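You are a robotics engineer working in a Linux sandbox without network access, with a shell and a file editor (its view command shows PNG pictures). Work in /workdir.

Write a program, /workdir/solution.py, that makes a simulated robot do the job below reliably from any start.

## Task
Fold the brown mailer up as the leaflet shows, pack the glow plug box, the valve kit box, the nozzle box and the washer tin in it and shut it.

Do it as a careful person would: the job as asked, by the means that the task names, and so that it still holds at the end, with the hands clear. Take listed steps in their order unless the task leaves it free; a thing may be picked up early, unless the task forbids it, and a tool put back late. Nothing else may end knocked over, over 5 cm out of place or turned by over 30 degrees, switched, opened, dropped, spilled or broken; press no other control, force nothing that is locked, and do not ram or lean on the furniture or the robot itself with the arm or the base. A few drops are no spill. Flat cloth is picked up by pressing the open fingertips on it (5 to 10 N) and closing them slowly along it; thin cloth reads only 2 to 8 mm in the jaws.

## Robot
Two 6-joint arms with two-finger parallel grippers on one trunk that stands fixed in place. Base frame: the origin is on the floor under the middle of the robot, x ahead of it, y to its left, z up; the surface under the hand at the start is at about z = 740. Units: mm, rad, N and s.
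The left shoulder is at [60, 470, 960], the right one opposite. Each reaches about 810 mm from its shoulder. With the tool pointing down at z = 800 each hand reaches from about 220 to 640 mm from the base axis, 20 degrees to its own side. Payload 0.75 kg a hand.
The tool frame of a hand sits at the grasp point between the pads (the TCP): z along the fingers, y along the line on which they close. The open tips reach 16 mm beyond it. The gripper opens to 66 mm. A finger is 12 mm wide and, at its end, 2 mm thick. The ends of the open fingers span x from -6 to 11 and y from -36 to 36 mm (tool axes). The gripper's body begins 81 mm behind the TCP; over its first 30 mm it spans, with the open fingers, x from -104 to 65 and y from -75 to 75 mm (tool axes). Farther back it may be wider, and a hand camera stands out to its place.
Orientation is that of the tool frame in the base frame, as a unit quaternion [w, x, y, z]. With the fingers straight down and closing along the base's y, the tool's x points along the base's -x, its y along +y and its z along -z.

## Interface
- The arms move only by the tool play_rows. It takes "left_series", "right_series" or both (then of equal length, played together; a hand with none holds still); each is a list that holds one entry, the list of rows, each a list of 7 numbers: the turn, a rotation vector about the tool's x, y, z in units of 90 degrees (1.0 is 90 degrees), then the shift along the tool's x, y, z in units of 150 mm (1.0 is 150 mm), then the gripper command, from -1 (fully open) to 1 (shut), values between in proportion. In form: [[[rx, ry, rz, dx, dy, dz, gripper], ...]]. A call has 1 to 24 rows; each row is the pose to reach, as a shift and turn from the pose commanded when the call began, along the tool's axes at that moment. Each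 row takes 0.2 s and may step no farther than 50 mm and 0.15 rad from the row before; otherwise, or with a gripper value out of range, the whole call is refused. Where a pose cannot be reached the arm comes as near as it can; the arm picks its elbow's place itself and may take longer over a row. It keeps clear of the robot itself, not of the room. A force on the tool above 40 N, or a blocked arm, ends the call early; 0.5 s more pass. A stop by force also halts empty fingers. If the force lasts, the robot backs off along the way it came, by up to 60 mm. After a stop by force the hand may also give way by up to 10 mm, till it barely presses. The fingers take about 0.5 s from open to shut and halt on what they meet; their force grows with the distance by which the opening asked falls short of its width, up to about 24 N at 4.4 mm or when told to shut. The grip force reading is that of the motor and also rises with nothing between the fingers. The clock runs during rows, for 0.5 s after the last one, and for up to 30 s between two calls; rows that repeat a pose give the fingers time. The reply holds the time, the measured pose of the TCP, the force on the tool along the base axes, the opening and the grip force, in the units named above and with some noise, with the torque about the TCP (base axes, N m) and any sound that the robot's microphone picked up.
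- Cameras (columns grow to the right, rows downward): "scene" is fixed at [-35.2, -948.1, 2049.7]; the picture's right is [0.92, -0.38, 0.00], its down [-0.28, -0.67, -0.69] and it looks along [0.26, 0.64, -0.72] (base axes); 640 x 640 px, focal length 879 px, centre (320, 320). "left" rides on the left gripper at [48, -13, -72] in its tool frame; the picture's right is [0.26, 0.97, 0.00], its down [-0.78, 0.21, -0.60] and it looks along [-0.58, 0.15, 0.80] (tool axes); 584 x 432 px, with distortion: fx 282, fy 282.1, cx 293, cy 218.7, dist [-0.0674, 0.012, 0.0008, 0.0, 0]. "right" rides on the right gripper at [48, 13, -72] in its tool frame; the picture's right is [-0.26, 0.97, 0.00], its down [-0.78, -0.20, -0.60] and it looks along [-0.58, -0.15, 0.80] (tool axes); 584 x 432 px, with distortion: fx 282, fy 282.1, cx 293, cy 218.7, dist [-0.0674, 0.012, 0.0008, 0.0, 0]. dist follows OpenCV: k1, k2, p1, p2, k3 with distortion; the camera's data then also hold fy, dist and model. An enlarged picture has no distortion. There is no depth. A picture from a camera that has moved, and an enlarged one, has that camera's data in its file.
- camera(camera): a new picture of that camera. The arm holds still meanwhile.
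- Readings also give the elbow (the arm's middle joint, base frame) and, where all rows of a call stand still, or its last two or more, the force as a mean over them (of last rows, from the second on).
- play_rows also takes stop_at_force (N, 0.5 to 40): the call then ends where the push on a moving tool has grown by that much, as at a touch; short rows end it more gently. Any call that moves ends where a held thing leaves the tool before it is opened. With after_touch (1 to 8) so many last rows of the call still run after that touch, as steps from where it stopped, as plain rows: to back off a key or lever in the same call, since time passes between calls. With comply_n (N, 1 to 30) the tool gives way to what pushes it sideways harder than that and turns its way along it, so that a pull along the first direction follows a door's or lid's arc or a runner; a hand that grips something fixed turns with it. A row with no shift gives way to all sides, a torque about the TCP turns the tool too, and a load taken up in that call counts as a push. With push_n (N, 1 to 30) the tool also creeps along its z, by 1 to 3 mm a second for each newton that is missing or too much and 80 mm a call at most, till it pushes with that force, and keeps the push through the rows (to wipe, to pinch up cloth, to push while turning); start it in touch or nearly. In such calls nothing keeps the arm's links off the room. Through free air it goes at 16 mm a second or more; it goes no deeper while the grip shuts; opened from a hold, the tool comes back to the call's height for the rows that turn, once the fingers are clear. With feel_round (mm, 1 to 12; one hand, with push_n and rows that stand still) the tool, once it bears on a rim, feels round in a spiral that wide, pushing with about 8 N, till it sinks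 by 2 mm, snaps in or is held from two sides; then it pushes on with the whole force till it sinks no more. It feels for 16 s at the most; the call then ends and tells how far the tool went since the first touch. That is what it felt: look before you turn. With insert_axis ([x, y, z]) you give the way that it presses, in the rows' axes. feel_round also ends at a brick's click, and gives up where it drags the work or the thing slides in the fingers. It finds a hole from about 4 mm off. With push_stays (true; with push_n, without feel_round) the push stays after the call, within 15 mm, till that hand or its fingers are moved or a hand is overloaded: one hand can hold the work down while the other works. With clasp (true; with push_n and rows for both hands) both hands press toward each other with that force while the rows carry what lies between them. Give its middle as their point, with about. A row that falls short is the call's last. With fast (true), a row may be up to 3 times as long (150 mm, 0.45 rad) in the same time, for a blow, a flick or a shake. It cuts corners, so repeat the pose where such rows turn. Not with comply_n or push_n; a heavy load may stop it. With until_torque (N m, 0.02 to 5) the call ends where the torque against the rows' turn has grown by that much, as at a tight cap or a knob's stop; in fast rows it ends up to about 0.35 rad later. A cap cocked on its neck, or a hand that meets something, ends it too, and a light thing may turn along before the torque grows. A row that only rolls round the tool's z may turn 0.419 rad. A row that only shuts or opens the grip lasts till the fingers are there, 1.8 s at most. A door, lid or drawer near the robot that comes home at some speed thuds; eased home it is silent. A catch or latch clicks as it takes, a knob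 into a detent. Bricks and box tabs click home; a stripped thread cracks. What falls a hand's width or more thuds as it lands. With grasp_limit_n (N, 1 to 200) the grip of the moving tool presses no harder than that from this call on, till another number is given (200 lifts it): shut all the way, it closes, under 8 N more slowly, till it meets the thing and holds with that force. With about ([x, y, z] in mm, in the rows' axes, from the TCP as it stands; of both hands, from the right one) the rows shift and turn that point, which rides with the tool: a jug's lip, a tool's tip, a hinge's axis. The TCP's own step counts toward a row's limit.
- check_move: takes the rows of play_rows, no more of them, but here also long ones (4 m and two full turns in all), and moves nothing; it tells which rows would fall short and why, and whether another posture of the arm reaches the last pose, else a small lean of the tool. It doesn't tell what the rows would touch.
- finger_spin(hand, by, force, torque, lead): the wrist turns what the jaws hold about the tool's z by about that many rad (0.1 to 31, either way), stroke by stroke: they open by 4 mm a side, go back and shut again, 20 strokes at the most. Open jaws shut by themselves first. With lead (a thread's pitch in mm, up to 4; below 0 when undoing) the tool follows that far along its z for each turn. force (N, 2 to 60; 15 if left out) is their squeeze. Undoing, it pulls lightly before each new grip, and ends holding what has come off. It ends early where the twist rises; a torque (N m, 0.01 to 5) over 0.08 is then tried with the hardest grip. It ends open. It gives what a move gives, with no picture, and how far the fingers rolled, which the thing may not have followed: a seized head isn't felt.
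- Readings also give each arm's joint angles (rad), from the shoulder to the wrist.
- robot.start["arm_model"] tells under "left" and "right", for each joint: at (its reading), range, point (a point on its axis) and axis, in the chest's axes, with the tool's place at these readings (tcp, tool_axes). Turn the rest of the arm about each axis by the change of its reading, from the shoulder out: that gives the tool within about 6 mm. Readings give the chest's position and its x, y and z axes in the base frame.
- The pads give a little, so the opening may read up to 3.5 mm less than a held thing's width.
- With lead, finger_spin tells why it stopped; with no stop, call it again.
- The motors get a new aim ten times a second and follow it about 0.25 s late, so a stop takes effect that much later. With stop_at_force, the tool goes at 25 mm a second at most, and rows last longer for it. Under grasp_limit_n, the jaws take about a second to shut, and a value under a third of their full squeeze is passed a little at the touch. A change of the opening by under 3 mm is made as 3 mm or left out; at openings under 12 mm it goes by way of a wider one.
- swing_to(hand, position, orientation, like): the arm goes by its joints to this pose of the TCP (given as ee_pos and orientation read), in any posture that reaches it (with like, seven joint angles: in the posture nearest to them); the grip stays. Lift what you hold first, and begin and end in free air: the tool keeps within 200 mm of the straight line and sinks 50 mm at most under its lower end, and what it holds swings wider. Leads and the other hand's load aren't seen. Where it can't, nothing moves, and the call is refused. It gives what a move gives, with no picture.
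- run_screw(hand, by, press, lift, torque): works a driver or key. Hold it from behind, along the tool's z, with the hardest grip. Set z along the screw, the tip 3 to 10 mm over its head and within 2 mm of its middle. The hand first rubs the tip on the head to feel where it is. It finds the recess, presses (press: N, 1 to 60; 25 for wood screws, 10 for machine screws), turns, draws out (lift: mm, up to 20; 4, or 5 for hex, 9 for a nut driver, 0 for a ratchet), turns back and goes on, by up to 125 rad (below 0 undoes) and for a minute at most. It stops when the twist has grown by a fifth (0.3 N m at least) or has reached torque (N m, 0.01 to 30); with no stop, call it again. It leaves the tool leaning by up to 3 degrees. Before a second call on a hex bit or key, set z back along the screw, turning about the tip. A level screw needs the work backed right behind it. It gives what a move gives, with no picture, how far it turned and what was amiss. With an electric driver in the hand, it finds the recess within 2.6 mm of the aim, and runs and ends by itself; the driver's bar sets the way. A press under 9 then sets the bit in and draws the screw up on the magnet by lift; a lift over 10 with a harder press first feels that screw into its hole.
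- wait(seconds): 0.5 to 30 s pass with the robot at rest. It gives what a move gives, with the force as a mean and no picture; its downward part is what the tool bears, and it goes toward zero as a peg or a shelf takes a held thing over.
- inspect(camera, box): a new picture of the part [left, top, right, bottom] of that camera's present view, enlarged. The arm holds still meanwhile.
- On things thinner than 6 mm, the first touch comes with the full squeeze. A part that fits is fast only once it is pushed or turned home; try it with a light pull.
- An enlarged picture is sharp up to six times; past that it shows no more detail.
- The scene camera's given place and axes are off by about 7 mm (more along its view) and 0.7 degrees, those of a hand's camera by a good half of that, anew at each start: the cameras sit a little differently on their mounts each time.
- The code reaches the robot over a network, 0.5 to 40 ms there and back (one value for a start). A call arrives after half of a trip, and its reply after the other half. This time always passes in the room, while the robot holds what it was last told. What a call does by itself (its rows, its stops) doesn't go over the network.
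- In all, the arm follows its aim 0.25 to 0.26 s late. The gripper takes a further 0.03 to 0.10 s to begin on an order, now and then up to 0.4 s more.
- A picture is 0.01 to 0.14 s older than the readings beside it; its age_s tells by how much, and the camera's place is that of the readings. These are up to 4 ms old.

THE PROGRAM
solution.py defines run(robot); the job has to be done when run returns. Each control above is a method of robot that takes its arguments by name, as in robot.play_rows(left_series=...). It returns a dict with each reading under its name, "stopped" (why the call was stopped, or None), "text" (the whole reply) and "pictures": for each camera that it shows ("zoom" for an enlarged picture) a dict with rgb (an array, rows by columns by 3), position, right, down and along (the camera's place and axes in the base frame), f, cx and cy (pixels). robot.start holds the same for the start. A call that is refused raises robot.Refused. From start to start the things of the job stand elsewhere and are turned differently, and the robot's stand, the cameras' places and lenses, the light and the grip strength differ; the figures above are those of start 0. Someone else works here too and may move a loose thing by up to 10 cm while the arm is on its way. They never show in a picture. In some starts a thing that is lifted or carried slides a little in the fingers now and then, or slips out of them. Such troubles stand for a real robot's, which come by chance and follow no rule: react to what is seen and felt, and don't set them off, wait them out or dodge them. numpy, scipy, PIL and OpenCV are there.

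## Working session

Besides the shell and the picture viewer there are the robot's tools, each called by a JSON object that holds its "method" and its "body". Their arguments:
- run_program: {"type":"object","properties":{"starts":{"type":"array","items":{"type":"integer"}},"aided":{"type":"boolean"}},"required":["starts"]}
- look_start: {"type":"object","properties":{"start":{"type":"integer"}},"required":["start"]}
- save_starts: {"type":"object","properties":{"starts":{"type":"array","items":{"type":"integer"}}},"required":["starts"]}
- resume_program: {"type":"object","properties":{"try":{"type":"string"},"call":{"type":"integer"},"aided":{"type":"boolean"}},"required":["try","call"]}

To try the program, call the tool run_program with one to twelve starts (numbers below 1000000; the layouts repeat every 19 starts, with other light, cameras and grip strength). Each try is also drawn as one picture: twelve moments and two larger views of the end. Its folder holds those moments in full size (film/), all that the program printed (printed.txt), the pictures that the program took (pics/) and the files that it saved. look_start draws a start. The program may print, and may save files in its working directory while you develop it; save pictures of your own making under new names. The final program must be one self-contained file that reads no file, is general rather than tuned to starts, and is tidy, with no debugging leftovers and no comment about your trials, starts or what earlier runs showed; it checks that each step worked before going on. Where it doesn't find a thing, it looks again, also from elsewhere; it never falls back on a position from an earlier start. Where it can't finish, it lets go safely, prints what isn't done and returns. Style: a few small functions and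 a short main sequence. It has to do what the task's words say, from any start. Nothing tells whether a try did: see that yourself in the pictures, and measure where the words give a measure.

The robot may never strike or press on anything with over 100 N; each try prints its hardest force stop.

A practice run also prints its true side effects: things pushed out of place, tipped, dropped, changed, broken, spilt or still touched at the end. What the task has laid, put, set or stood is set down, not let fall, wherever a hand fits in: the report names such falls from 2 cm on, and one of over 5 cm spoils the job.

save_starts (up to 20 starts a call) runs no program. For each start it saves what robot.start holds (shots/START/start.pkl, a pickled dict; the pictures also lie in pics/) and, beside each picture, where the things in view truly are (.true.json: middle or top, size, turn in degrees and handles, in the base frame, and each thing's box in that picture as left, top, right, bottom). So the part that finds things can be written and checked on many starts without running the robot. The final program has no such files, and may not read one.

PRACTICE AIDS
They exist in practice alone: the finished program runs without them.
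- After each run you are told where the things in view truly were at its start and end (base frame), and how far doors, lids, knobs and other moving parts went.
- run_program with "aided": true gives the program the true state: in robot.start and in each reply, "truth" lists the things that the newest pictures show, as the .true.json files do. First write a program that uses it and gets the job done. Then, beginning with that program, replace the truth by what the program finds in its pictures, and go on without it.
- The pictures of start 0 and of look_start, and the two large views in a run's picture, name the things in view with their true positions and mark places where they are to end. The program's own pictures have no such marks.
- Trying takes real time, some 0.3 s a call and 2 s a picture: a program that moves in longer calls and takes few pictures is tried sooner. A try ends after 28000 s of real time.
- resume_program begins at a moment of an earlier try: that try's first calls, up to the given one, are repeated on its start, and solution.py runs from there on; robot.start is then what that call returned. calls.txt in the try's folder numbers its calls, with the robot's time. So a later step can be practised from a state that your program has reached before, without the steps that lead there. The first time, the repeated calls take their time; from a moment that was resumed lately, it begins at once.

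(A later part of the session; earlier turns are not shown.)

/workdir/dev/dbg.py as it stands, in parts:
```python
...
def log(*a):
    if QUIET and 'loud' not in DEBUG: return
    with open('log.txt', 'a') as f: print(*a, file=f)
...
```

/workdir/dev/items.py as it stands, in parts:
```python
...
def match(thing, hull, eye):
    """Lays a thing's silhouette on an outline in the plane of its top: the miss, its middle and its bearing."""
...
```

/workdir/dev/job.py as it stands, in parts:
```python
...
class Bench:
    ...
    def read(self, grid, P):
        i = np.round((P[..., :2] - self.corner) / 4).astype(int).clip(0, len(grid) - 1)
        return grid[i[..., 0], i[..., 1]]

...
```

```bash
cd /workdir/runs; F() { grep -v '^@\|^go\|why\|^way\|^there' | sed -E 's/ (no|va|gl|wa)[xyzt]=-?[0-9]+//g' | grep -v '^ *#[0-9]* *$' | cut -c1-${1:-130}; }; echo == 140; sed -n '/mark s7/,/mark s11/p' 111_start140/log.txt | F | grep -B3 -A1 'LLW' | head -40; echo == 143;  sed -n '/FORCED wing/,$p' 111_start143/log.txt | F | head -75
```

```text
== 140
   #471 ROW=63 RWT=-1 RIW=9
gripped 2.2
   #472 ROW=57 RWT=30 z=741
   #473 LLW=90 ROW=34 RWT=81 RIW=7
   #474 ROW=56 RWT=63
--
hover left 0.4
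find valv [395.3 -14.1 749. ] 88
transfer valve kit box 10.4 left (-24, 180, 0) (-24, 0, None)
   #656 LLW=87
close [0.7] [ 0.6 -2.6  0. ] 0.0
   #658 LLW=66 L=6 x=377 y=174 yaw=187
grip 1529.8 tips [ 27.8 200.6   9.2] [ 61.5 190.3   9. ] err [-0.2  3.3  2.8] F [ 1.  -2.4  2.1] pred [  5.5 -13.4   5.1] op 35.3 
   #660 LLW=74
look 0.18 13 [0.  0.2 0.1] -0.2
== 143
FORCED wing
here [387.3 180.3 740. ] -165 inf [] [Failed('the right hand has no way to get there'), 1]
choose 0.0 [34, 0, 0, 1]
look 0.64 25 [-1.3  3.2 -4.2] -0.1
gripped 1.8
   #676 y=174 yaw=228
   #677 y=164 yaw=-85
   #678 x=388 y=151 yaw=-39
   #679 y=144 yaw=-11
look 0.65 167 [-0.6  0.3  1.2] -0.5
look 0.65 167 [-0.7  0.3  1.2] -0.5
here [385.5 141.7 740. ] -10 -0.5 [] [Failed('the right hand has no way to get there'), 1]
== mark s13 684 1618.2
here [385.5 141.7 740. ] -10 -0.5 [] [Failed('the right hand has no way to get there'), 1]
== mark s14 684 1618.2
here [385.5 141.7 740. ] -10 inf [0.6 0.6] [Failed('the left hand has no way to get there'), 3]
choose 0.0 [34, 0, 0, -1]
look 0.64 55 [-2.  -0.8  0.9] 0.4
gripped 1.8
   #692 x=391 y=166 yaw=5
   #693 x=395 y=180 yaw=14
look 0.65 166 [-1.6 -3.2  0.5] -0.1
look 0.67 175 [-1.9 -3.1  0.6] 0.2
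here [392.9 176.1 740. ] 15 -0.268762230159588 [0.  0.2 0.2] [Failed('the left hand has no way to get there'), 3]
look 0.66 202 [0.5 1.4 0.8] 0.2
look 0.74 218 [-0.5  1.1  1. ] 0.9
gauge flap -1 1.7 0.3
gauge lid 0 0.7 -0.5
choose 0.0 [30, 0, 0, 1]
look 0.69 42 [-0.5 -2.  -0.8] -1.1
   #705 L=1 TF=-2
gripped 1.8
   #706 BW=91 L=11 TF=31 x=399
   #707 TF=65 yaw=16
   #709 L=1 TF=37
look 0.71 322 [9.1 1.9 0.5] 1.3
look 0.7 324 [8.7 1.8 0.7] 1.5
gauge flap 38 1.8 37.3
gauge lid 3 4 1.3
look 0.67 217 [-2.4 -2.8 -0.3] 0.2
look 0.68 225 [-2.6 -2.9 -0.1] 0.3
gauge lid 4 0.7 1.3
choose 0.2 [10, 0, -1]
look 0.9 145 [-0.1  0.8  0.3] -0.5
   #719 L=14 TF=132
   #720 L=1 TF=78
   #721 TF=67
look 0.61 300 [-4.   1.   0.2] 0.8
look 0.66 315 [-4.   1.2 -0.1] 0.9
gauge flap 66 1.1 66.6
gauge lid 2 0.6 1.0
FORCED tuck
choose 0.24 [0, 0, 1]
look 0.71 78 [-0.1 -1.5 -0.4] -0.5
   #727 L=12 TF=136 x=396
   #728 L=6 TF=92 x=337 y=161
   #729 L=4
   #730 TF=88 x=334
   #731 TF=71
   #732 L=2 TF=66 x=439 y=221 yaw=102
look 0.19 54 [-0.3  6.8 -0.9] -0.7
look 0.04 21 [19.8 -1.2 -0.3] 3.9
look 0.07 28 [16.5 10.  -0.4] 74.0
gauge lid 85 4 2.0
look 0.13 40 [ 8.  -4.3 -0.3] -0.6
look 0.09 44 [24.  -4.1 -0.7] -8.3
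look 0.31 116 [52.6 33.7  0.4] 86.6
gauge lid 87 4 2.0
look 0.12 17 [ 6.4 -0.1 -0.7] -0.1
look 0.13 23 [67.5  2.5 -0.6] 2.2
look 0.29 90 [52.1 30.8  0.3] 84.8
gauge lid 89 5.2 2.0
look 0.07 31 [ 9.7 -0.4  0.3] -0.3
look 0.23 83 [46.1 52.2  0.2] 56.3
look 0.2 81 [62.8 56.9 -1.2] 61.4
```

```bash
cd /workdir/runs; F() { grep -v '^@\|^go\|why\|^way\|^there' | sed -E 's/ (no|va|gl|wa)[xyzt]=-?[0-9]+//g; s/ pred \[[^]]*\]//; s/\[Failed.*//' | grep -v '^ *#[0-9]* *$' | cut -c1-${1:-130}; }; echo == 139; sed -n '/mark s7/,$p' 111_start139/log.txt | F 170 | awk '/FAILED/{n++} {print} n==1{exit}' | grep -v '^thread\|^hold' | tail -62
```

```text
== 139
   #464 RFE=165
   #466 RFE=94
look 0.75 151 [-2.2  2.7 -0.4] 0.3
gauge front earR 88 6.0 94.5
look 0.72 195 [ 1.7 -1.4  0.7] -0.3
look 0.71 190 [ 1.6 -1.5  0.4] -0.3
gauge front earR 88 6.0 94.5
look 0.61 140 [ 0.1 -0.9 -0.3] 0.1
look 0.62 141 [ 0.1 -0.9 -0.4] 0.1
gauge front earR 87 6.0 94.5
look 0.75 211 [-2.8  0.4  1.5] 0.1
look 0.75 215 [-2.8  0.4  1.4] 0.1
gauge front earR 86 5.9 94.5
look 0.66 78 [ 1.3 -1.4 -1.1] -0.0
   #480 RFE=119
   #481 RFE=166
   #483 RFE=98 y=164
look 0.71 199 [-1.4  2.2  0.9] 0.1
look 0.72 200 [-1.4  2.3  0.9] 0.1
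gauge front earR 91 5.5 98.3
look 0.62 167 [ 2.9  0.9 -0.2] -0.2
look 0.62 168 [ 2.8  0.9 -0.3] -0.2
gauge front earR 90 6.0 98.3
look 0.71 235 [-1.7 -0.2 -0.4] -0.0
look 0.71 232 [-1.7 -0.3 -0.4] -0.0
gauge front earR 90 2.1 98.3
choose 0.0 [37, -8, -8, 1]
look 0.81 42 [1.1 0.2 0.2] -0.1
   #495 RIW=44 RWT=7 ROW=7
   #496 RIW=51 RWT=9 ROW=9
gripped 2.1
   #497 RIW=48 ROW=36 z=746 tilt=3
   #498 RIW=29 RWT=3 ROW=87
   #499 ROW=90
   #501 RWT=1 ROW=48
choose 1.04 [-11, -20, 0, 1]
look 0.67 103 [-5.3  3.7 -0.7] -0.3
   #505 tilt=1
   #506 ROW=56
   #507 RIW=14 RWT=-6 ROW=63
gripped 2.1
   #508 RIW=21 RWT=10 ROW=67 y=161 z=741
   #509 RWT=38 ROW=70
   #510 RIW=18 ROW=80
   #511 RIW=16 RWT=36
   #513 RIW=22 RWT=18 ROW=49
   #514 RIW=25
choose 0.38 [0, 12, -1]
look 0.39 64 [0.2 0.4 0.8] -0.2
   #517 RIW=28 ROW=52
  TXT 518 1244.5 ['stopped in row 24 (left hand): the held thing left the tool; the commanded pose is now the measured one'] stopped in row 24 (left hand): the held thing
   #518 RIW=116 RWT=51 ROW=90 RFE=91
   #523 RIW=120 RWT=60
stroke 90.5 59.8 119.7 tab 86.4 4.0 ears 90 90 1251.9 tips [  -1.7 -101.3   29.9] [ -1.8 -88.6  26.6] err [-1.7 -5.4 -0.8] F [ 9.  -7.9 19.2] op 13.1 25.5
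stroke 90.5 60.1 119.4 tab 86.4 3.9 ears 90 90 1257.2 tips [  -0.5 -101.4   28. ] [ -0.6 -88.4  24.6] err [-0.5 -5.4 -2.8] F [ 8.4 -7.5 17. ] op 13.5 24.8
stroke 90.5 60.1 119.4 tab 86.4 3.9 ears 90 90 1262.3 tips [  -1.1 -101.4   29.1] [ -1.2 -88.3  25.6] err [-1.1 -5.3 -1.7] F [10.2 -7.9 19.9] op 13.5 24.0
stroke 90.5 60.2 119.4 tab 86.5 3.9 ears 90 90 1267.7 tips [  -0.6 -101.3   28. ] [ -0.7 -88.3  24.5] err [-0.6 -5.3 -2.8] F [ 5.9 -7.1 15.9] op 13.5 25.2
stroke 90.5 60.2 119.3 tab 86.4 3.9 ears 90 90 1272.9 tips [  -0.5 -101.1   27.6] [ -0.6 -88.1  24.2] err [-0.5 -5.1 -3.2] F [ 8.4 -7.5 16.3] op 13.5 25.7
   #529 RIW=108 RWT=49
free 88.4 49.2 108.0 tab 65.1 10.5 ears 89 89 1275.3 tips [   0.5 -108.5   32.2] [  0.5 -70.4  22. ] err [ 0.6  0.  -2.1] F [ 3.6 -1.6 -0.4] op 39.5 0.0
   #530 RIW=73 RWT=34
FAILED the side wall's tabs did not click home
```

```bash
cd /workdir/dev; cat > tb.py <<'E'
import glob,re
for f in sorted(glob.glob('/workdir/runs/1[01][167]_*/log.txt')):
    if '/101_' in f: continue
    L=open(f).read().split('\n'); S={}; H=[]
    for l in L:
        if re.match(r' +#\d+',l): S={**S,**{k:int(v) for k,v in re.findall(r'(\w+)=(-?\d+)',l)}}
        H.append(S)
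    out=[]
    for i,l in enumerate(L):
        m=re.match(r'choose (\S+) \[-11, (-?\d+), (-?\d+), (-?\d)',l)
        if not m: continue
        s='L' if int(m[2])>0 else 'R'; j=next(k for k in range(i+1,len(L)) if L[k].startswith(('choose','thread','FAILED')))
        look=next((x for x in L[i:j] if x.startswith('look')),''); st=next((x for x in L[j:] if x.startswith(('stroke','== mark','FAILED'))),'')
        e=next((k for k in range(j,len(L)) if L[k].startswith(('free','== mark','FAILED'))),j); n=sum(x.startswith('stroke') for x in L[j:e])
        out.append('%s v%s s%-3s f%-2s %s pk%d o%d end %d/%d/%d -> %s n%d'%(s,abs(int(m[2])),m[3],m[4],re.sub(r' +',' ',' '.join(re.findall(r'look (\S+) \d+ (\[.*\])',look)[0])) if look else '',max(h.get(s+'WT',0) for h in H[i:j]),min(h.get(s+'OW',0) for h in H[i+4:j] or [{}]),*[H[j].get(s+k,0) for k in ('OW','WT','IW')],'/'.join(x[:-2] for x in st.split()[2:4]),n))
    print(f.split('/')[3][9:].ljust(3),' | '.join(o.ljust(72) for o in out))
E
python3 tb.py
```

```text
100 
102 L v32 s8   f1  0.7 [-0.6 3.2 1.5] pk87 o31 end 42/46/18 -> 78/102 n3     | R v20 s0   f1  0.52 [-4.2 -3.3 -1.8] pk83 o33 end 45/44/16 -> 84/78 n3  
103 L v20 s8   f1  0.8 [1.1 1.2 1.9] pk81 o33 end 46/43/19 -> 80/100 n2      | R v20 s0   f1  0.59 [-3.4 -0.2 -0. ] pk79 o36 end 48/42/19 -> 85/77 n3  
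105 L v20 s8   f1  0.69 [1.7 2.3 0.2] pk82 o32 end 46/44/15 -> 80/100 n2     | R v20 s0   f1  0.14 [-5.1 -1.4 0.2] pk54 o-2 end -2/54/20 -> mail/ n0    | R v20 s0   f1  0.16 [-5.3 0. -1.3] pk56 o0 end -1/56/20 -> mail/ n0      | R v20 s0   f1  0.14 [-2.4 1.7 0.9] pk60 o0 end 0/60/10 -> mail/ n0      
107 L v32 s8   f1  0.71 [-0.4 1.1 1.8] pk80 o34 end 46/43/16 -> 79/100 n2    | R v20 s0   f1  0.53 [-4.2 5.5 0.6] pk80 o34 end 45/43/18 -> 79/100 n2   
108 L v20 s8   f1  0.88 [0.8 1.7 0.8] pk84 o33 end 46/45/16 -> 79/101 n3     | R v32 s-32 f1  0.42 [0.3 2.9 0.4] pk82 o31 end 43/44/16 -> 80/99 n2     
90  L v20 s8   f1  0.88 [-0.8 1.1 1.4] pk85 o34 end 46/45/20 -> 77/103 n3    | R v20 s0   f1  0.56 [-0.6 -0.2 -0.5] pk81 o35 end 48/42/17 -> 84/78 n3  
91  L v20 s8   f1  0.78 [1.8 1.6 1.1] pk82 o34 end 45/44/16 -> 80/99 n2     Traceback (most recent call last):
  File "/workdir/dev/tb.py", line 12, in <module>
    s='L' if int(m[2])>0 else 'R'; j=next(k for k in range(i+1,len(L)) if L[k].startswith(('choose','thread','FAILED')))
                                     ~~~~^^^^^^^^^^^^^^^^^^^^^^^^^^^^^^^^^^^^^^^^^^^^^^^^^^^^^^^^^^^^^^^^^^^^^^^^^^^^^^^
StopIteration
```

```bash
cd /workdir/dev; sed -i "s/j=next(k for k in range(i+1,len(L)) if L\[k\].startswith(('choose','thread','FAILED')))/j=next((k for k in range(i+1,len(L)) if L[k].startswith(('choose','thread','FAILED'))),len(L)-1)/; s/1\[01\]\[167\]_/1[01][17]_/" tb.py; python3 tb.py | cut -c1-235
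```

```text
110 L v8 s16  f1  0.79 [0. 2.2 2.1] pk84 o33 end 45/45/18 -> 70/109 n3       | R v20 s0   f1  0.53 [-0.5 -1.8 -0. ] pk82 o31 end 46/43/19 -> 85/77 n3  
111 
112 L v20 s8   f1  0.8 [0.9 1.3 1.3] pk82 o33 end 48/43/20 -> 75/104 n3      | R v20 s0   f1  0.61 [-2.4 -0.7 0. ] pk82 o34 end 46/43/20 -> 86/76 n3   
113 L v8 s16  f1  0.65 [-0.2 2.1 0.5] pk83 o30 end 43/44/17 -> 80/100 n2     | R v20 s0   f1  0.52 [-3. -0.8 0.1] pk81 o34 end 47/43/17 -> 80/100 n2   
114 L v20 s8   f1  0.84 [-0.3 1.8 0.9] pk82 o32 end 46/43/19 -> 79/100 n2    | R v20 s0   f1  0.67 [-1.3 -3.2 -0.3] pk81 o33 end 45/42/18 -> 86/75 n3  
115 L v20 s8   f1  0.81 [1.1 1.1 1.2] pk85 o36 end 47/45/15 -> 79/101 n3     | R v20 s0   f1  0.68 [-0. -2.3 0.9] pk84 o36 end 47/44/17 -> 87/74 n3    
117 L v8 s16  f1  0.67 [ 3.3 1.7 -1.1] pk80 o33 end 46/42/15 -> 80/99 n2     | R v20 s0   f1  0.62 [-5. -0.3 -0.8] pk64 o48 end 48/42/19 -> 71/108 n3  
118 L v20 s8   f1  0.72 [1.1 1.6 1.1] pk82 o32 end 46/44/17 -> 80/100 n2     | R v20 s0   f1  0.55 [-0.8 -1.5 0.1] pk80 o35 end 48/43/17 -> 85/77 n3   
119 L v20 s8   f1  0.76 [1.2 1.2 1. ] pk81 o35 end 47/42/15 -> 77/103 n3     | R v20 s0   f1  0.76 [ 1.1 -1.2 1. ] pk80 o35 end 48/42/19 -> 79/100 n2  
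120 L v20 s8   f1  0.77 [0.9 1.5 0.8] pk80 o33 end 47/42/19 -> 77/102 n3     | R v20 s0   f1  0.64 [-2.9 -2.3 0.3] pk80 o34 end 46/42/21 -> 84/78 n3   
123 L v8 s16  f1  0.71 [-0.4 1.3 1.2] pk84 o29 end 44/45/18 -> 81/99 n2      | R v20 s0   f1  0.67 [-1.8 -0.6 0.8] pk81 o34 end 47/43/19 -> 88/73 n3   
125 L v20 s8   f1  0.74 [0.3 1.5 0.4] pk87 o34 end 46/46/15 -> 72/107 n3     | R v20 s0   f1  0.69 [-2.5 -0.5 -0.3] pk82 o34 end 47/43/16 -> 88/73 n3  
129 L v32 s40  f1  0.68 [-1.8 6.7 -1.1] pk86 o26 end 39/46/19 -> 70/110 n3   | R v20 s0   f1  0.53 [-1.1 -1.9 1.3] pk84 o34 end 46/45/17 -> 89/72 n3   
138 L v20 s16  f1  0.42 [0.2 0.7 0.8] pk80 o35 end 46/42/19 -> le/ha n0      | R v8 s0   f1  0.68 [-1.6 -0.8 1.1] pk80 o36 end 48/42/16 -> 37/112 n4   
139 L v20 s8   f1  0.69 [-0.8 2.7 1.3] pk82 o34 end 47/44/18 -> 79/100 n2    | R v20 s0   f1  0.67 [-5.3 3.7 -0.7] pk38 o48 end 49/18/25 -> 59/119 n5  
140 L v20 s8   f1  0.86 [0.9 1.6 1.9] pk81 o34 end 47/43/14 -> 76/104 n3     | R v20 s0   f1  0.66 [-1.4 -0.6 0.7] pk81 o34 end 48/43/15 -> 87/75 n3   
141 L v8 s16  f1  0.7 [0.2 2.2 1.9] pk81 o32 end 45/43/17 -> 73/96 n3        | R v20 s0   f1  0.67 [-3.3 -2.5 -0.2] pk80 o34 end 48/42/19 -> 90/70 n3  
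142 L v8 s16  f1  0.67 [-0.5 2.1 1.3] pk82 o33 end 46/43/15 -> 80/100 n2     | R v20 s0   f1  0.62 [-2.2 -1.1 -0.4] pk81 o34 end 48/43/18 -> 89/72 n3  
143 L v8 s16  f1  0.61 [-0.7 2.1 2.1] pk82 o32 end 44/44/15 -> 72/107 n3     | R v20 s0   f1  0.7 [-3.2 -0.4 0.9] pk81 o36 end 47/43/17 -> 87/74 n3    
144 L v8 s16  f1  0.74 [-0.6 0.9 1.2] pk82 o33 end 46/44/14 -> 86/76 n3      | R v20 s0   f1  0.58 [-1.8 0.5 0.3] pk82 o35 end 48/43/17 -> 87/74 n3    
146 L v8 s16  f1  0.73 [0.8 2. 1.3] pk82 o32 end 46/44/18 -> 77/102 n3       | R v20 s0   f1  0.67 [-2.9 -1.4 -0.7] pk81 o34 end 46/42/18 -> 91/69 n3  
148 L v32 s8   f1  0.79 [-0. 2.1 0.9] pk82 o31 end 45/44/19 -> 79/100 n2     | R v32 s-40 f1  0.58 [-2.7 -3. 0.6] pk81 o31 end 43/43/18 -> 84/78 n3    
150 L v20 s8   f1  0.81 [0.7 1.7 1.6] pk78 o34 end 46/42/20 -> 79/100 n2     | R v8 s-8  f1  0.55 [-1.9 -2.5 0.3] pk80 o34 end 46/43/18 -> 90/71 n3    
156 L v20 s8   f1  0.66 [-0.1 0.9 1.3] pk82 o32 end 46/44/15 -> 79/101 n3    | R v20 s0   f1  0.54 [-1.6 -3.4 -1. ] pk82 o33 end 45/44/16 -> 84/78 n3  
```

```bash
cd /workdir/runs; F() { grep -v '^@\|^go\|why\|^way\|^there' | sed -E 's/ (no|va|gl|wa)[xyzt]=-?[0-9]+//g; s/ pred \[[^]]*\]//; s/\[Failed.*//' | grep -v '^ *#[0-9]* *$' | cut -c1-${1:-130}; }; sed -n '/mark s7/,$p' 111_start138/log.txt | F 150 | awk '/FAILED/{n++} {print} n==1{exit}' | grep -v '^thread\|^hold\|^look' | tail -66
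```

```text
== mark s7 561 1395.8
here [395.8  46.7 740. ] -6 inf [] 
choose 0.98 [34, 0, 15, 1]
   #573 yaw=-6 tilt=2
gripped 1.8
   #574 x=422 y=59 yaw=-39
   #575 x=446 y=46 yaw=-83
   #576 x=438 y=23 yaw=233
   #577 x=402 y=14 yaw=190
   #578 x=382 y=19 yaw=174
   #580 tilt=0
   #581 LLW=92
here [383.9   9.6 740. ] 174 0.9907482984013709 [0.  0.7 0.6 0.6 0.4 1.  1.5 0.3] 
choose 0.0 [62, 90, 0]
   #589 LIW=90 LWT=91
   #590 LIW=86 LWT=94
choose 0.73 [50.0, 4, -90, 0, 0]
landed -1.4 [-1.1  1.5  6.5]
edge 61.6 1.0 [-2.8  3.6 15.5]
   #597 RIW=3 RWT=3
   #598 RIW=10 RWT=9
   #599 RIW=23
   #600 RIW=38 RWT=5
   #601 RIW=54 RWT=1
rolled 56.5 26 [-7.1  9.5 21.4]
   #602 RIW=24
gauge innerR 23 1.1 23.5
   #609 RBE=115
   #610 RBE=153
   #612 RBE=88
gauge back earR 88 0.6 87.6
   #619 RFE=122
   #620 RFE=162
   #622 RFE=93
gauge front earR 92 0.9 92.6
choose 1.42 [37, -8, 8, 1]
   #629 RIW=47 RWT=9 ROW=3
   #630 RIW=52 RWT=11 ROW=6
gripped 1.8
   #631 RIW=45 RWT=9 ROW=42
   #632 RIW=28 RWT=3 ROW=88
   #633 ROW=90 RBE=90
   #635 RWT=1 ROW=47 RBE=88
choose 1.52 [-11, -8, 0, 1]
   #640 RIW=26 ROW=57
   #641 RIW=9 ROW=63
gripped 2.2
   #642 RWT=25
   #643 RWT=80 ROW=36
   #644 RWT=60 ROW=59
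   #645 RWT=55 ROW=63
   #647 RIW=16 RWT=42 ROW=48
choose 0.25 [0, 0, -1]
   #652 RIW=108 RWT=33 ROW=90
   #653 RIW=112 RWT=37 RBE=90
stroke 90.1 37.0 112.4 tab 58.7 14.2 ears 93 90 1596.3 tips [ -3.7 -98.8  44.2] [ -4.  -75.   38.4] err [-3.9  2.6 12.4] F [ 11.8 -14.4  27.8] op 24.5
stroke 90.3 37.8 114.2 tab 61.0 12.8 ears 93 91 1600.9 tips [ -4.1 -98.6  44.2] [ -4.4 -76.5  38.8] err [-4.3  2.  12.5] F [ 12.9 -14.5  28.9] op 22.7
stroke 90.0 36.0 112.0 tab 57.6 15.1 ears 93 91 1605.0 tips [ -4.5 -98.7  47.5] [ -4.8 -76.3  42.1] err [-4.7  2.  15.9] F [ 15.8 -17.3  32. ] op 23.0
stroke 90.2 35.3 111.8 tab 56.9 15.5 ears 93 91 1609.6 tips [ -5.  -98.2  48.9] [ -5.3 -76.8  43.9] err [-5.2  2.  17.5] F [ 15.7 -17.3  31.6] op 22.0
  TXT 657 1610.3 ['stopped in row 1 (left hand): the force on the tool passed its limit at 40 N (the readings are from after the stop); the commanded 
   #657 RIW=109 y=17
   #658 RWT=33
FAILED the left hand was stopped in row 1 (left hand): the force on the tool passed its limit at 40 N (the readings are from after the stop); the comm
```

```bash
cd /workdir/runs; F() { grep -v '^@\|^go\|why\|^way\|^there' | sed -E 's/ (no|va|gl|wa)[xyzt]=-?[0-9]+//g; s/ pred \[[^]]*\]//; s/\[Failed.*//' | grep -v '^ *#[0-9]* *$' | cut -c1-${1:-130}; }; sed -n '/mark s5/,/mark s7/p' 111_start138/log.txt | F 140 | grep -v '^hold' | sed -n '/choose [0-9.]* \[-11/,$p' | awk '!/^look/ || p!~/^look/ {print} {p=$0}' | head -90; sed -n '/mark s5/,/mark s7/p' 111_start138/log.txt | grep '^here' | cut -c1-120; grep '== mark' 111_start138/log.txt | tr '\n' ' '
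```

```text
choose 3.37 [-11, 20, 16, 1]
look 0.42 93 [0.2 0.7 0.8] 0.7
   #363 LIW=30 LOW=54
   #364 LIW=8 LOW=62
gripped 2.2
   #365 LWT=20 LOW=66
   #366 LWT=80 LOW=35
   #367 LWT=62 LOW=56
   #368 LWT=57 LOW=60
   #370 LIW=19 LWT=42 LOW=46
thread 1.11 [(0.3, 50, 119, -6), (0.4, 50, 119, 9), (0.2, 50, 119, 9), (0.0, 50, 119, 9), (0.0, 50, 119, 9)]
thread 0.68 [(0.2, 40, -141, -156), (0.2, 40, -141, -156), (0.0, 40, -141, -156), (0.0, 40, -141, -156), (0.0, 40, -141, -156)]
look 0.48 113 [-0.3  1.6 -1.5] -0.0
   #375 FW=93 x=425
   #377 FW=82
   #378 z=741
thread 11.52 [(3.5, 40, 160, 174), (5.2, 50, 160, 174), (1.4, 40, 160, 174), (0.8, 28, 160, 174)]
look 0.0 0 [ 0.  -0.   0.5] 0.0
FAILED the left hand cannot reach [577. -75. 927.]
   #382 BW=65
look 0.57 142 [ 3.  -2.5  0.5] -1.0
gauge front 81 0.5 82.2
gauge back 66 4 65.4
gauge lid 0 4 0.8
gauge front earL 93 1.5 92.2
gauge back earL 87 4 -9.2
gauge outerL 43 1.0 44.3
gauge topL 43 4.6 42.1
gauge innerL 20 4 18.7
look 0.67 151 [-3.4  1.1 -1.1] -0.0
gauge back 66 4 65.4
gauge lid -1 4 0.8
gauge back earL 81 5.8 -9.2
gauge topL 47 4.3 42.1
gauge innerL 17 4.3 18.7
look 0.66 173 [ 1.5 -1.5  1.4] 0.1
gauge back 67 4 65.4
gauge lid -3 2.7 0.8
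gauge back earL 81 6.0 -9.2
gauge topL 46 4.0 42.1
gauge innerL 14 3.8 18.7
look 0.55 144 [ 0.   2.6 -0.6] 0.0
gauge back earL 52 4 -9.2
here [427.3  21.6 740. ] -40 1.765625481311079 [1.1 0.2 2.3 1.6] 
choose 1.09 [30, -45, 0]
look 0.84 98 [ 1.7  0.  -0.9] -0.1
thread 1.09 [(0.3, 50, 120, -4), (0.4, 50, 120, 11), (0.2, 50, 120, 11), (0.0, 50, 120, 11), (0.0, 50, 120, 11)]
thread 0.73 [(0.2, 40, -140, 176), (0.3, 40, -140, 176), (0.1, 40, -140, 176), (0.0, 40, -140, 176), (0.0, 40, -140, 176)]
look 0.63 178 [-0.1  0.  -0.1] -0.2
   #406 FW=92 x=428 yaw=-42
   #408 FW=82
thread 8.38 [(2.2, 40, 161, 175), (3.8, 50, 161, 175), (1.2, 40, 161, 175), (0.6, 28, 161, 176)]
look 0.58 37 [ 2.2 -3.2  0.1] 0.0
choose 1.23 [15, -24, -1]
   #418 LOW=39
look 0.11 13 [ 1.5 -0.6  0.4] 0.1
FAILED the mailer does not seem to be where it was
   #420 BW=70
look 0.74 156 [ 1.1  2.6 -1.6] -0.7
gauge front 84 4 82.2
gauge back 70 4 69.6
gauge lid -1 4 0.1
gauge front earL 85 4 92.2
gauge back earL 55 4 -9.2
gauge outerL 38 1.8 39.0
gauge topL 37 4.3 42.1
gauge innerL 26 4.2 18.7
look 0.72 204 [-0.6  0.7  1. ] -0.0
gauge front 81 0.6 82.2
gauge back 70 4 69.6
gauge lid -1 4 0.1
gauge front earL 85 4 92.2
gauge back earL 39 6.0 -11.0
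gauge topL 37 4.4 42.1
gauge innerL 25 3.8 18.7
look 0.7 187 [1.7 0.9 1.5] 0.5
gauge back 69 4 69.6
gauge lid 0 1.4 0.1
gauge front earL 89 1.6 92.2
gauge back earL 39 6.0 -11.0
gauge topL 36 4.4 42.1
gauge innerL 25 3.9 18.7
look 0.69 181 [-2.5 -0.2 -1.7] -0.3
gauge back earL 31 4 -11.0
here [429.3  20.7 740. ] -41 1.8801155031991028 [1.1 0.1 2.4 1.6] 
choose 1.12 [30, -45, 0]
look 0.86 101 [2.  0.7 0.2] -0.1
thread 1.07 [(0.4, 50, 121, 11), (0.4, 50, 121, 11), (0.2, 50, 121, 11), (0.0, 50, 121, 11), (0.0, 50, 121, 11)]
thread 0.67 [(0.2, 40, -139, 176), (0.2, 40, -139, 176), (0.0, 40, -139, 176), (0.0, 40, -139, 176), (0.0, 40, -139, 176)]
look 0.68 192 [-0.1 -0.5  1.4] -0.3
here [356.5  14.7 740. ] 5 inf [1.3 0.8] [Failed('the left hand has no way to get there'), 3]
here [423.   24.1 740. ] -39 3.1222974432517674 [1.1 1.7 0.6 0.7 3.6 0.1 2.3 1.2] [Failed('the left hand has no way to g
here [427.3  21.6 740. ] -40 1.765625481311079 [1.1 0.2 2.3 1.6] [Failed('the left hand has no way to get there'), 4]
here [429.3  20.7 740. ] -41 1.8801155031991028 [1.1 0.1 2.4 1.6] [Failed('the left hand has no way to get there'), 4]
here [434.5  17.1 740. ] -42 inf [] [Failed('the left hand has no way to get there'), 1]
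here [397.8  43.9 740. ] -8 0.7968512638491267 [0.5 1.3 1.2] [Failed('the left hand has no way to get there'), 1]
here [399.2  41.  740. ] -7 inf [0.6] [Failed('the left hand has no way to get there'), 2]
here [396.9  44.6 740. ] -7 1.1859730850101595 [0.5 1.1 1.7] [Failed('the left hand has no way to get there'), 2]
== mark s0 39 48.1 == mark s1 39 48.1 == mark s2 82 122.5 == mark s3 117 238.3 == mark s4 198 412.0 == mark s5 246 574.5 == mark s6 465 1169.6 == mark s7 561 1395.8 
```

```bash
cd /workdir/dev; ls; wc -l base.py see.py job.py plan.py fold.py sides.py items.py pack.py lid.py place.py main.py; python3 tidy.py; python3 lint.py /workdir/solution.py; wc /workdir/solution.py
```

```text
S0.pkl
a2.py
a3.py
a4.py
a5.py
a6.py
bak10
bak11
bak9
base.py
c1.py
c2.py
c3.py
dbg.py
e1.py
e10.py
e11.py
e12.py
e13.py
e2.py
e3.py
e4.py
e5.py
e6.py
e7.py
e8.py
e9.py
e_.py
fake.py
fk.sh
fold.py
g1.py
g2.py
g3.py
head.txt
items.py
job.py
kin0.py
l2.sh
l3.sh
layouts.txt
lg.sh
lib0.py
lid.py
lint.py
lp.py
lv.py
m1.py
m10.py
m11.py
m12.py
m13.py
m14.py
m15.py
m16.py
m17.py
m2.py
m20.py
m21.py
m22.py
m23.py
m24.py
m25.py
m3.py
m4.py
m5.py
m6.py
m7.py
m8.py
m9.py
main.py
maps.py
maps2.py
mk.sh
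mont.py
off.py
old_fold.py
ov.py
pack.py
place.py
plan.py
pm.py
r1.py
r2.py
recal.py
reh.py
s1.py
s10.py
s11.py
s12.py
s13.py
s2.py
s3.py
s4.py
s5.py
s6.py
s7.py
s8.py
s9.py
see.py
sides.py
sub.py
sw.py
t1.py
t10.py
t127.py
t127b.py
t127c.py
t127d.py
t127e.py
t127f.py
t127g.py
t129.py
t129b.py
t129c.py
t129d.py
t2.py
t3.py
t4.py
t5.py
t6.py
t62.py
t7.py
t8.py
t9.py
tb.py
tidy.py
tr.py
v1.py
v2.py
v3.py
v4.py
v5.py
vis0.py
  204 base.py
  276 see.py
  208 job.py
  139 plan.py
  303 fold.py
  129 sides.py
   59 items.py
  150 pack.py
  111 lid.py
  129 place.py
   47 main.py
 1755 total
unused globals {'run', 'dots'}
unused in press_lid {'name'}
unused in wait {'seconds'}
attrs never read set() methods set()
['Refused', 'camera', 'play_rows', 'start', 'swing_to', 'wait']
 1766 12507 88030 /workdir/solution.py
```

```bash
cd /workdir/dev; cat lid.py main.py
```

```text
def pinch(job, name, spot, course, slants, grip, touched=()):
    """Bends a crease between the fingertips. The spot tells where one lies on the panel (u, v) and how far behind the crease the other.

    A row of the course holds the lid's angle, the crease's angle, the jaws' slack, the hand's least tilt against the parent and its push.
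    The hand goes to the first row; the function that is returned takes it on through the rows it is given."""
    def state(row):
        return job.mailer.bent({"lid": row[0], name: row[1]})

    def pose(row, pitch, lag, flip, out=0):
        (crease, bent), flat = state(row).frame(name), state((row[0], 0)).frame(name)[1]
        tip = bent @ vec(*spot[:2], -1.5)
        x, _, z = tip @ flat + vec(spot[2], 0, 1.5)
        tilt = max(np.radians(row[3] + lag), np.arctan2(z, x))
        axes, gap = flat @ Ry(-np.degrees(tilt)) @ Rx(pitch), min(66, (z / np.sin(tilt) if tilt > 0.3 else np.hypot(x, z)) + row[2])
        return crease + tip - axes @ vec(gap / 2, 0, out + abs(pitch) / 12), axes @ Rz(90 * flip), gap, -row[4] * UP

    def build(*option):
        return [pose(course[0], *option, 50)] + [pose(row, *option) for row in course], [job.mailer, *map(state, course)]

    options = [(abs(pitch) / 50 + lag / 50, pitch, lag, flip) for pitch, lag in slants for flip in (1, -1)]
    option, like = choose(job, job.arm, build, options, ["lid", name, *touched])
    arrive(job, job.arm, like)
    job.move(job.arm, pose(course[0], *option), step=15, grasp_limit_n=grip)
    return lambda *rows: job.move(job.arm, *[pose(row, *option) for row in between(rows)], step=8)


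def fold_wing(job, name):
    s, lid = 1 if name[-1] == "L" else -1, job.mailer.angles["lid"]
    if job.mailer.angles[name] < 55:
        grips = [(abs(slant - 45) / 30, 33, 3 * s, -slant * s) for slant in range(15, 76, 10)]
        twist(job, name, grips, {name: (job.mailer.angles[name], 126, 66)}, ["lid"])
    squeeze = (job.mailer.angles[name] - 6, 8), (95, 4), (130, 0), *[(168, 0)] * 4, (130, 3), (96, 12)
    course = [(lid, angle, slack, 55, 0) for angle, slack in squeeze]
    follow = pinch(job, name, (32, 6 * s, 32), course, product(range(-60, 61, 15), (0, 17, 33)), 200)
    follow(*course)
    withdraw(job, job.arm, 70)
    return 96


def bend_flap(job, name):
    grips = [(abs(slant) / 40 + abs(v) / 60, 30, v, slant) for slant in range(-30, 31, 15) for v in (0, -20, 20)]
    flap, lid = job.mailer.angles[name], job.mailer.angles["lid"]
    twist(job, name, grips, {name: (flap, flap + 16, 71, 38), "lid": (lid, lid + 9, 9, 1)}, ["lid"], 15)
    return 38


def wing(job, side, least=88):
    if job.mailer.angles["wing" + side] < least:
        hold(job, "R" if side == "L" else "L")
        until(job, "wing" + side, 90, fold_wing)


def steady(job):
    """The right hand holds the box by the nearer side wall; where it cannot, the work counts as hard."""
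    grip = "R" if job.mailer.R[1, 1] > 0 else "L", "wingL", "wingR"
    if rehearse(job, job.mailer, hold, *grip) < 4:
        hold(job, *grip)
    else:
        job.costs.append(4)


def pinch_flap(job, *rest):
    """Pinches the ridge between lid and flap, and goes on through more rows. A leaning lid would shove the box, so it is held then."""
    lid, flap = job.mailer.angles["lid"], job.mailer.angles["flap"]
    if lid > 12:
        steady(job)
    bent = 0.85 * lid + 11
    course = [(lid - 2, flap - 8, 10, 70, 0), (bent - 4, flap + 8, 8, 70, 0), (bent - 2, max(flap + 12, 65), 6, 70, 0),
              (bent, max(flap + 16, 100), 3, 68, 3), (bent + 2, 135, -2, 68, 5)]
    follow = pinch(job, "flap", (33, 0, 34), [*course, *rest], product(range(-30, 31, 10), [0]), 8, ["front"])
    follow(*course)
    unhold(job)
    follow(course[-1], *rest)


def fold_flap(job, name):
    until(job, name, 33, bend_flap)
    lid = job.mailer.angles["lid"]
    pinch_flap(job, (lid + 8, 105, 3, 68, 0), (lid + 2, 75, 12, 70, 0))
    withdraw(job, job.arm, 70)
    return 80


def tuck(job):
    """The pinched flap is steered in behind the front wall; then the rear finger presses the lid home."""
    pinch_flap(job, (45, 135, -3, 68, 5), (58, 135, -3, 64, 5), (70, 125, -3, 55, 5),
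               (75, 75, 0, 0, 3), (82, 40, 0, 0, 3), (90, 0, 0, 0, 3), *[(91, -6, 0, -5, 14)] * 3)
    let_go(job, job.arm)
    job.mailer.angles.update(flap=90, lid=88)
    survey(job, "lid")


def press_lid(job, name):
    bear(job, job.arm, (-36, 0, 60), 20, 15, UPRIGHT, NAMES)
    let_go(job, job.arm)
    return 90


def shut(job):
    unhold(job)
    park(job, job.right)
    if job.mailer.angles["lid"] < 64:
        survey(job, "flap", "lid")
        until(job, "flap", 55, fold_flap)
        tuck(job)
    if job.mailer.angles["lid"] < 64:
        job.mailer.angles["flap"] = 75
        raise Failed("the flap did not go in behind the front wall")
    until(job, "lid", 87, press_lid)


TRIES = 4
# Each stage: its name, its action with arguments, and where the mailer had best lie for it (see places).
STAGES = (("find the mailer", (get_ready,), None),
          ("lift an ear", (lift_ear,), None),
          ("lift the front wall", (lift_front,), ((10,), 410, -185)),
          ("fold up the front wall", (raise_front,), ((10,), 410, -185)),
          ("lift the back wall", (lift_back,), ((12,), 400, -185)),
          ("fold up the back wall", (raise_back,), ((12,), 400, -185)),
          ("fold the left side", (fold_side, "L"), ((-18,), 425, -185)),
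          ("fold the left wing", (wing, "L"), ((-8,), 400, -185)),
          ("fold the right side", (fold_side, "R"), ((172,), 390, 82)),
          ("fold the right wing", (wing, "R"), ((172,), 385, 82)),
          ("find the things", (find_things,), None),
          ("pack the things", (pack,), ((15, 195), 380, 0)),
          ("check the wings", (survey, "wingL", "wingR"), None),
          ("refold the left wing", (wing, "L", 83), ((-8,), 385, -82)),
          ("refold the right wing", (wing, "R", 83), ((172,), 385, 82)),
          ("shut the lid", (shut,), ((15, 200), 400, 0)))


def attempt(job, task, stage, wish):
    """Does a stage where it is easy to do. After a mishap it looks at the mailer anew and goes on from what it sees."""
    for k in range(TRIES):
        try:
            if k and job.bench:
                stand_back(job)
                survey(job, *loose(job))
            if wish and arrange(job, stage, wish):
                arrange(job, stage, wish)
            stage[0](job, *stage[1:])
            return True
        except (Failed, job.robot.Refused) as why:
            print(f"Could not {task} (attempt {k + 1} of {TRIES}): {why}"); log('FAILED', why)
    return False


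def finish(job, first=0, last=99):
    for k, stage in list(enumerate(STAGES))[first:last]:
        job.robot.limit = job.robot.clock + LIMITS[k]
        if not attempt(job, *stage):
            print("Not done:", ", ".join(task for task, *_ in STAGES[k:]))
            break
        mark(job, 's%d' % k)
    if job.bench:
        attempt(job, "take the hands clear", (stand_back,), None)
```

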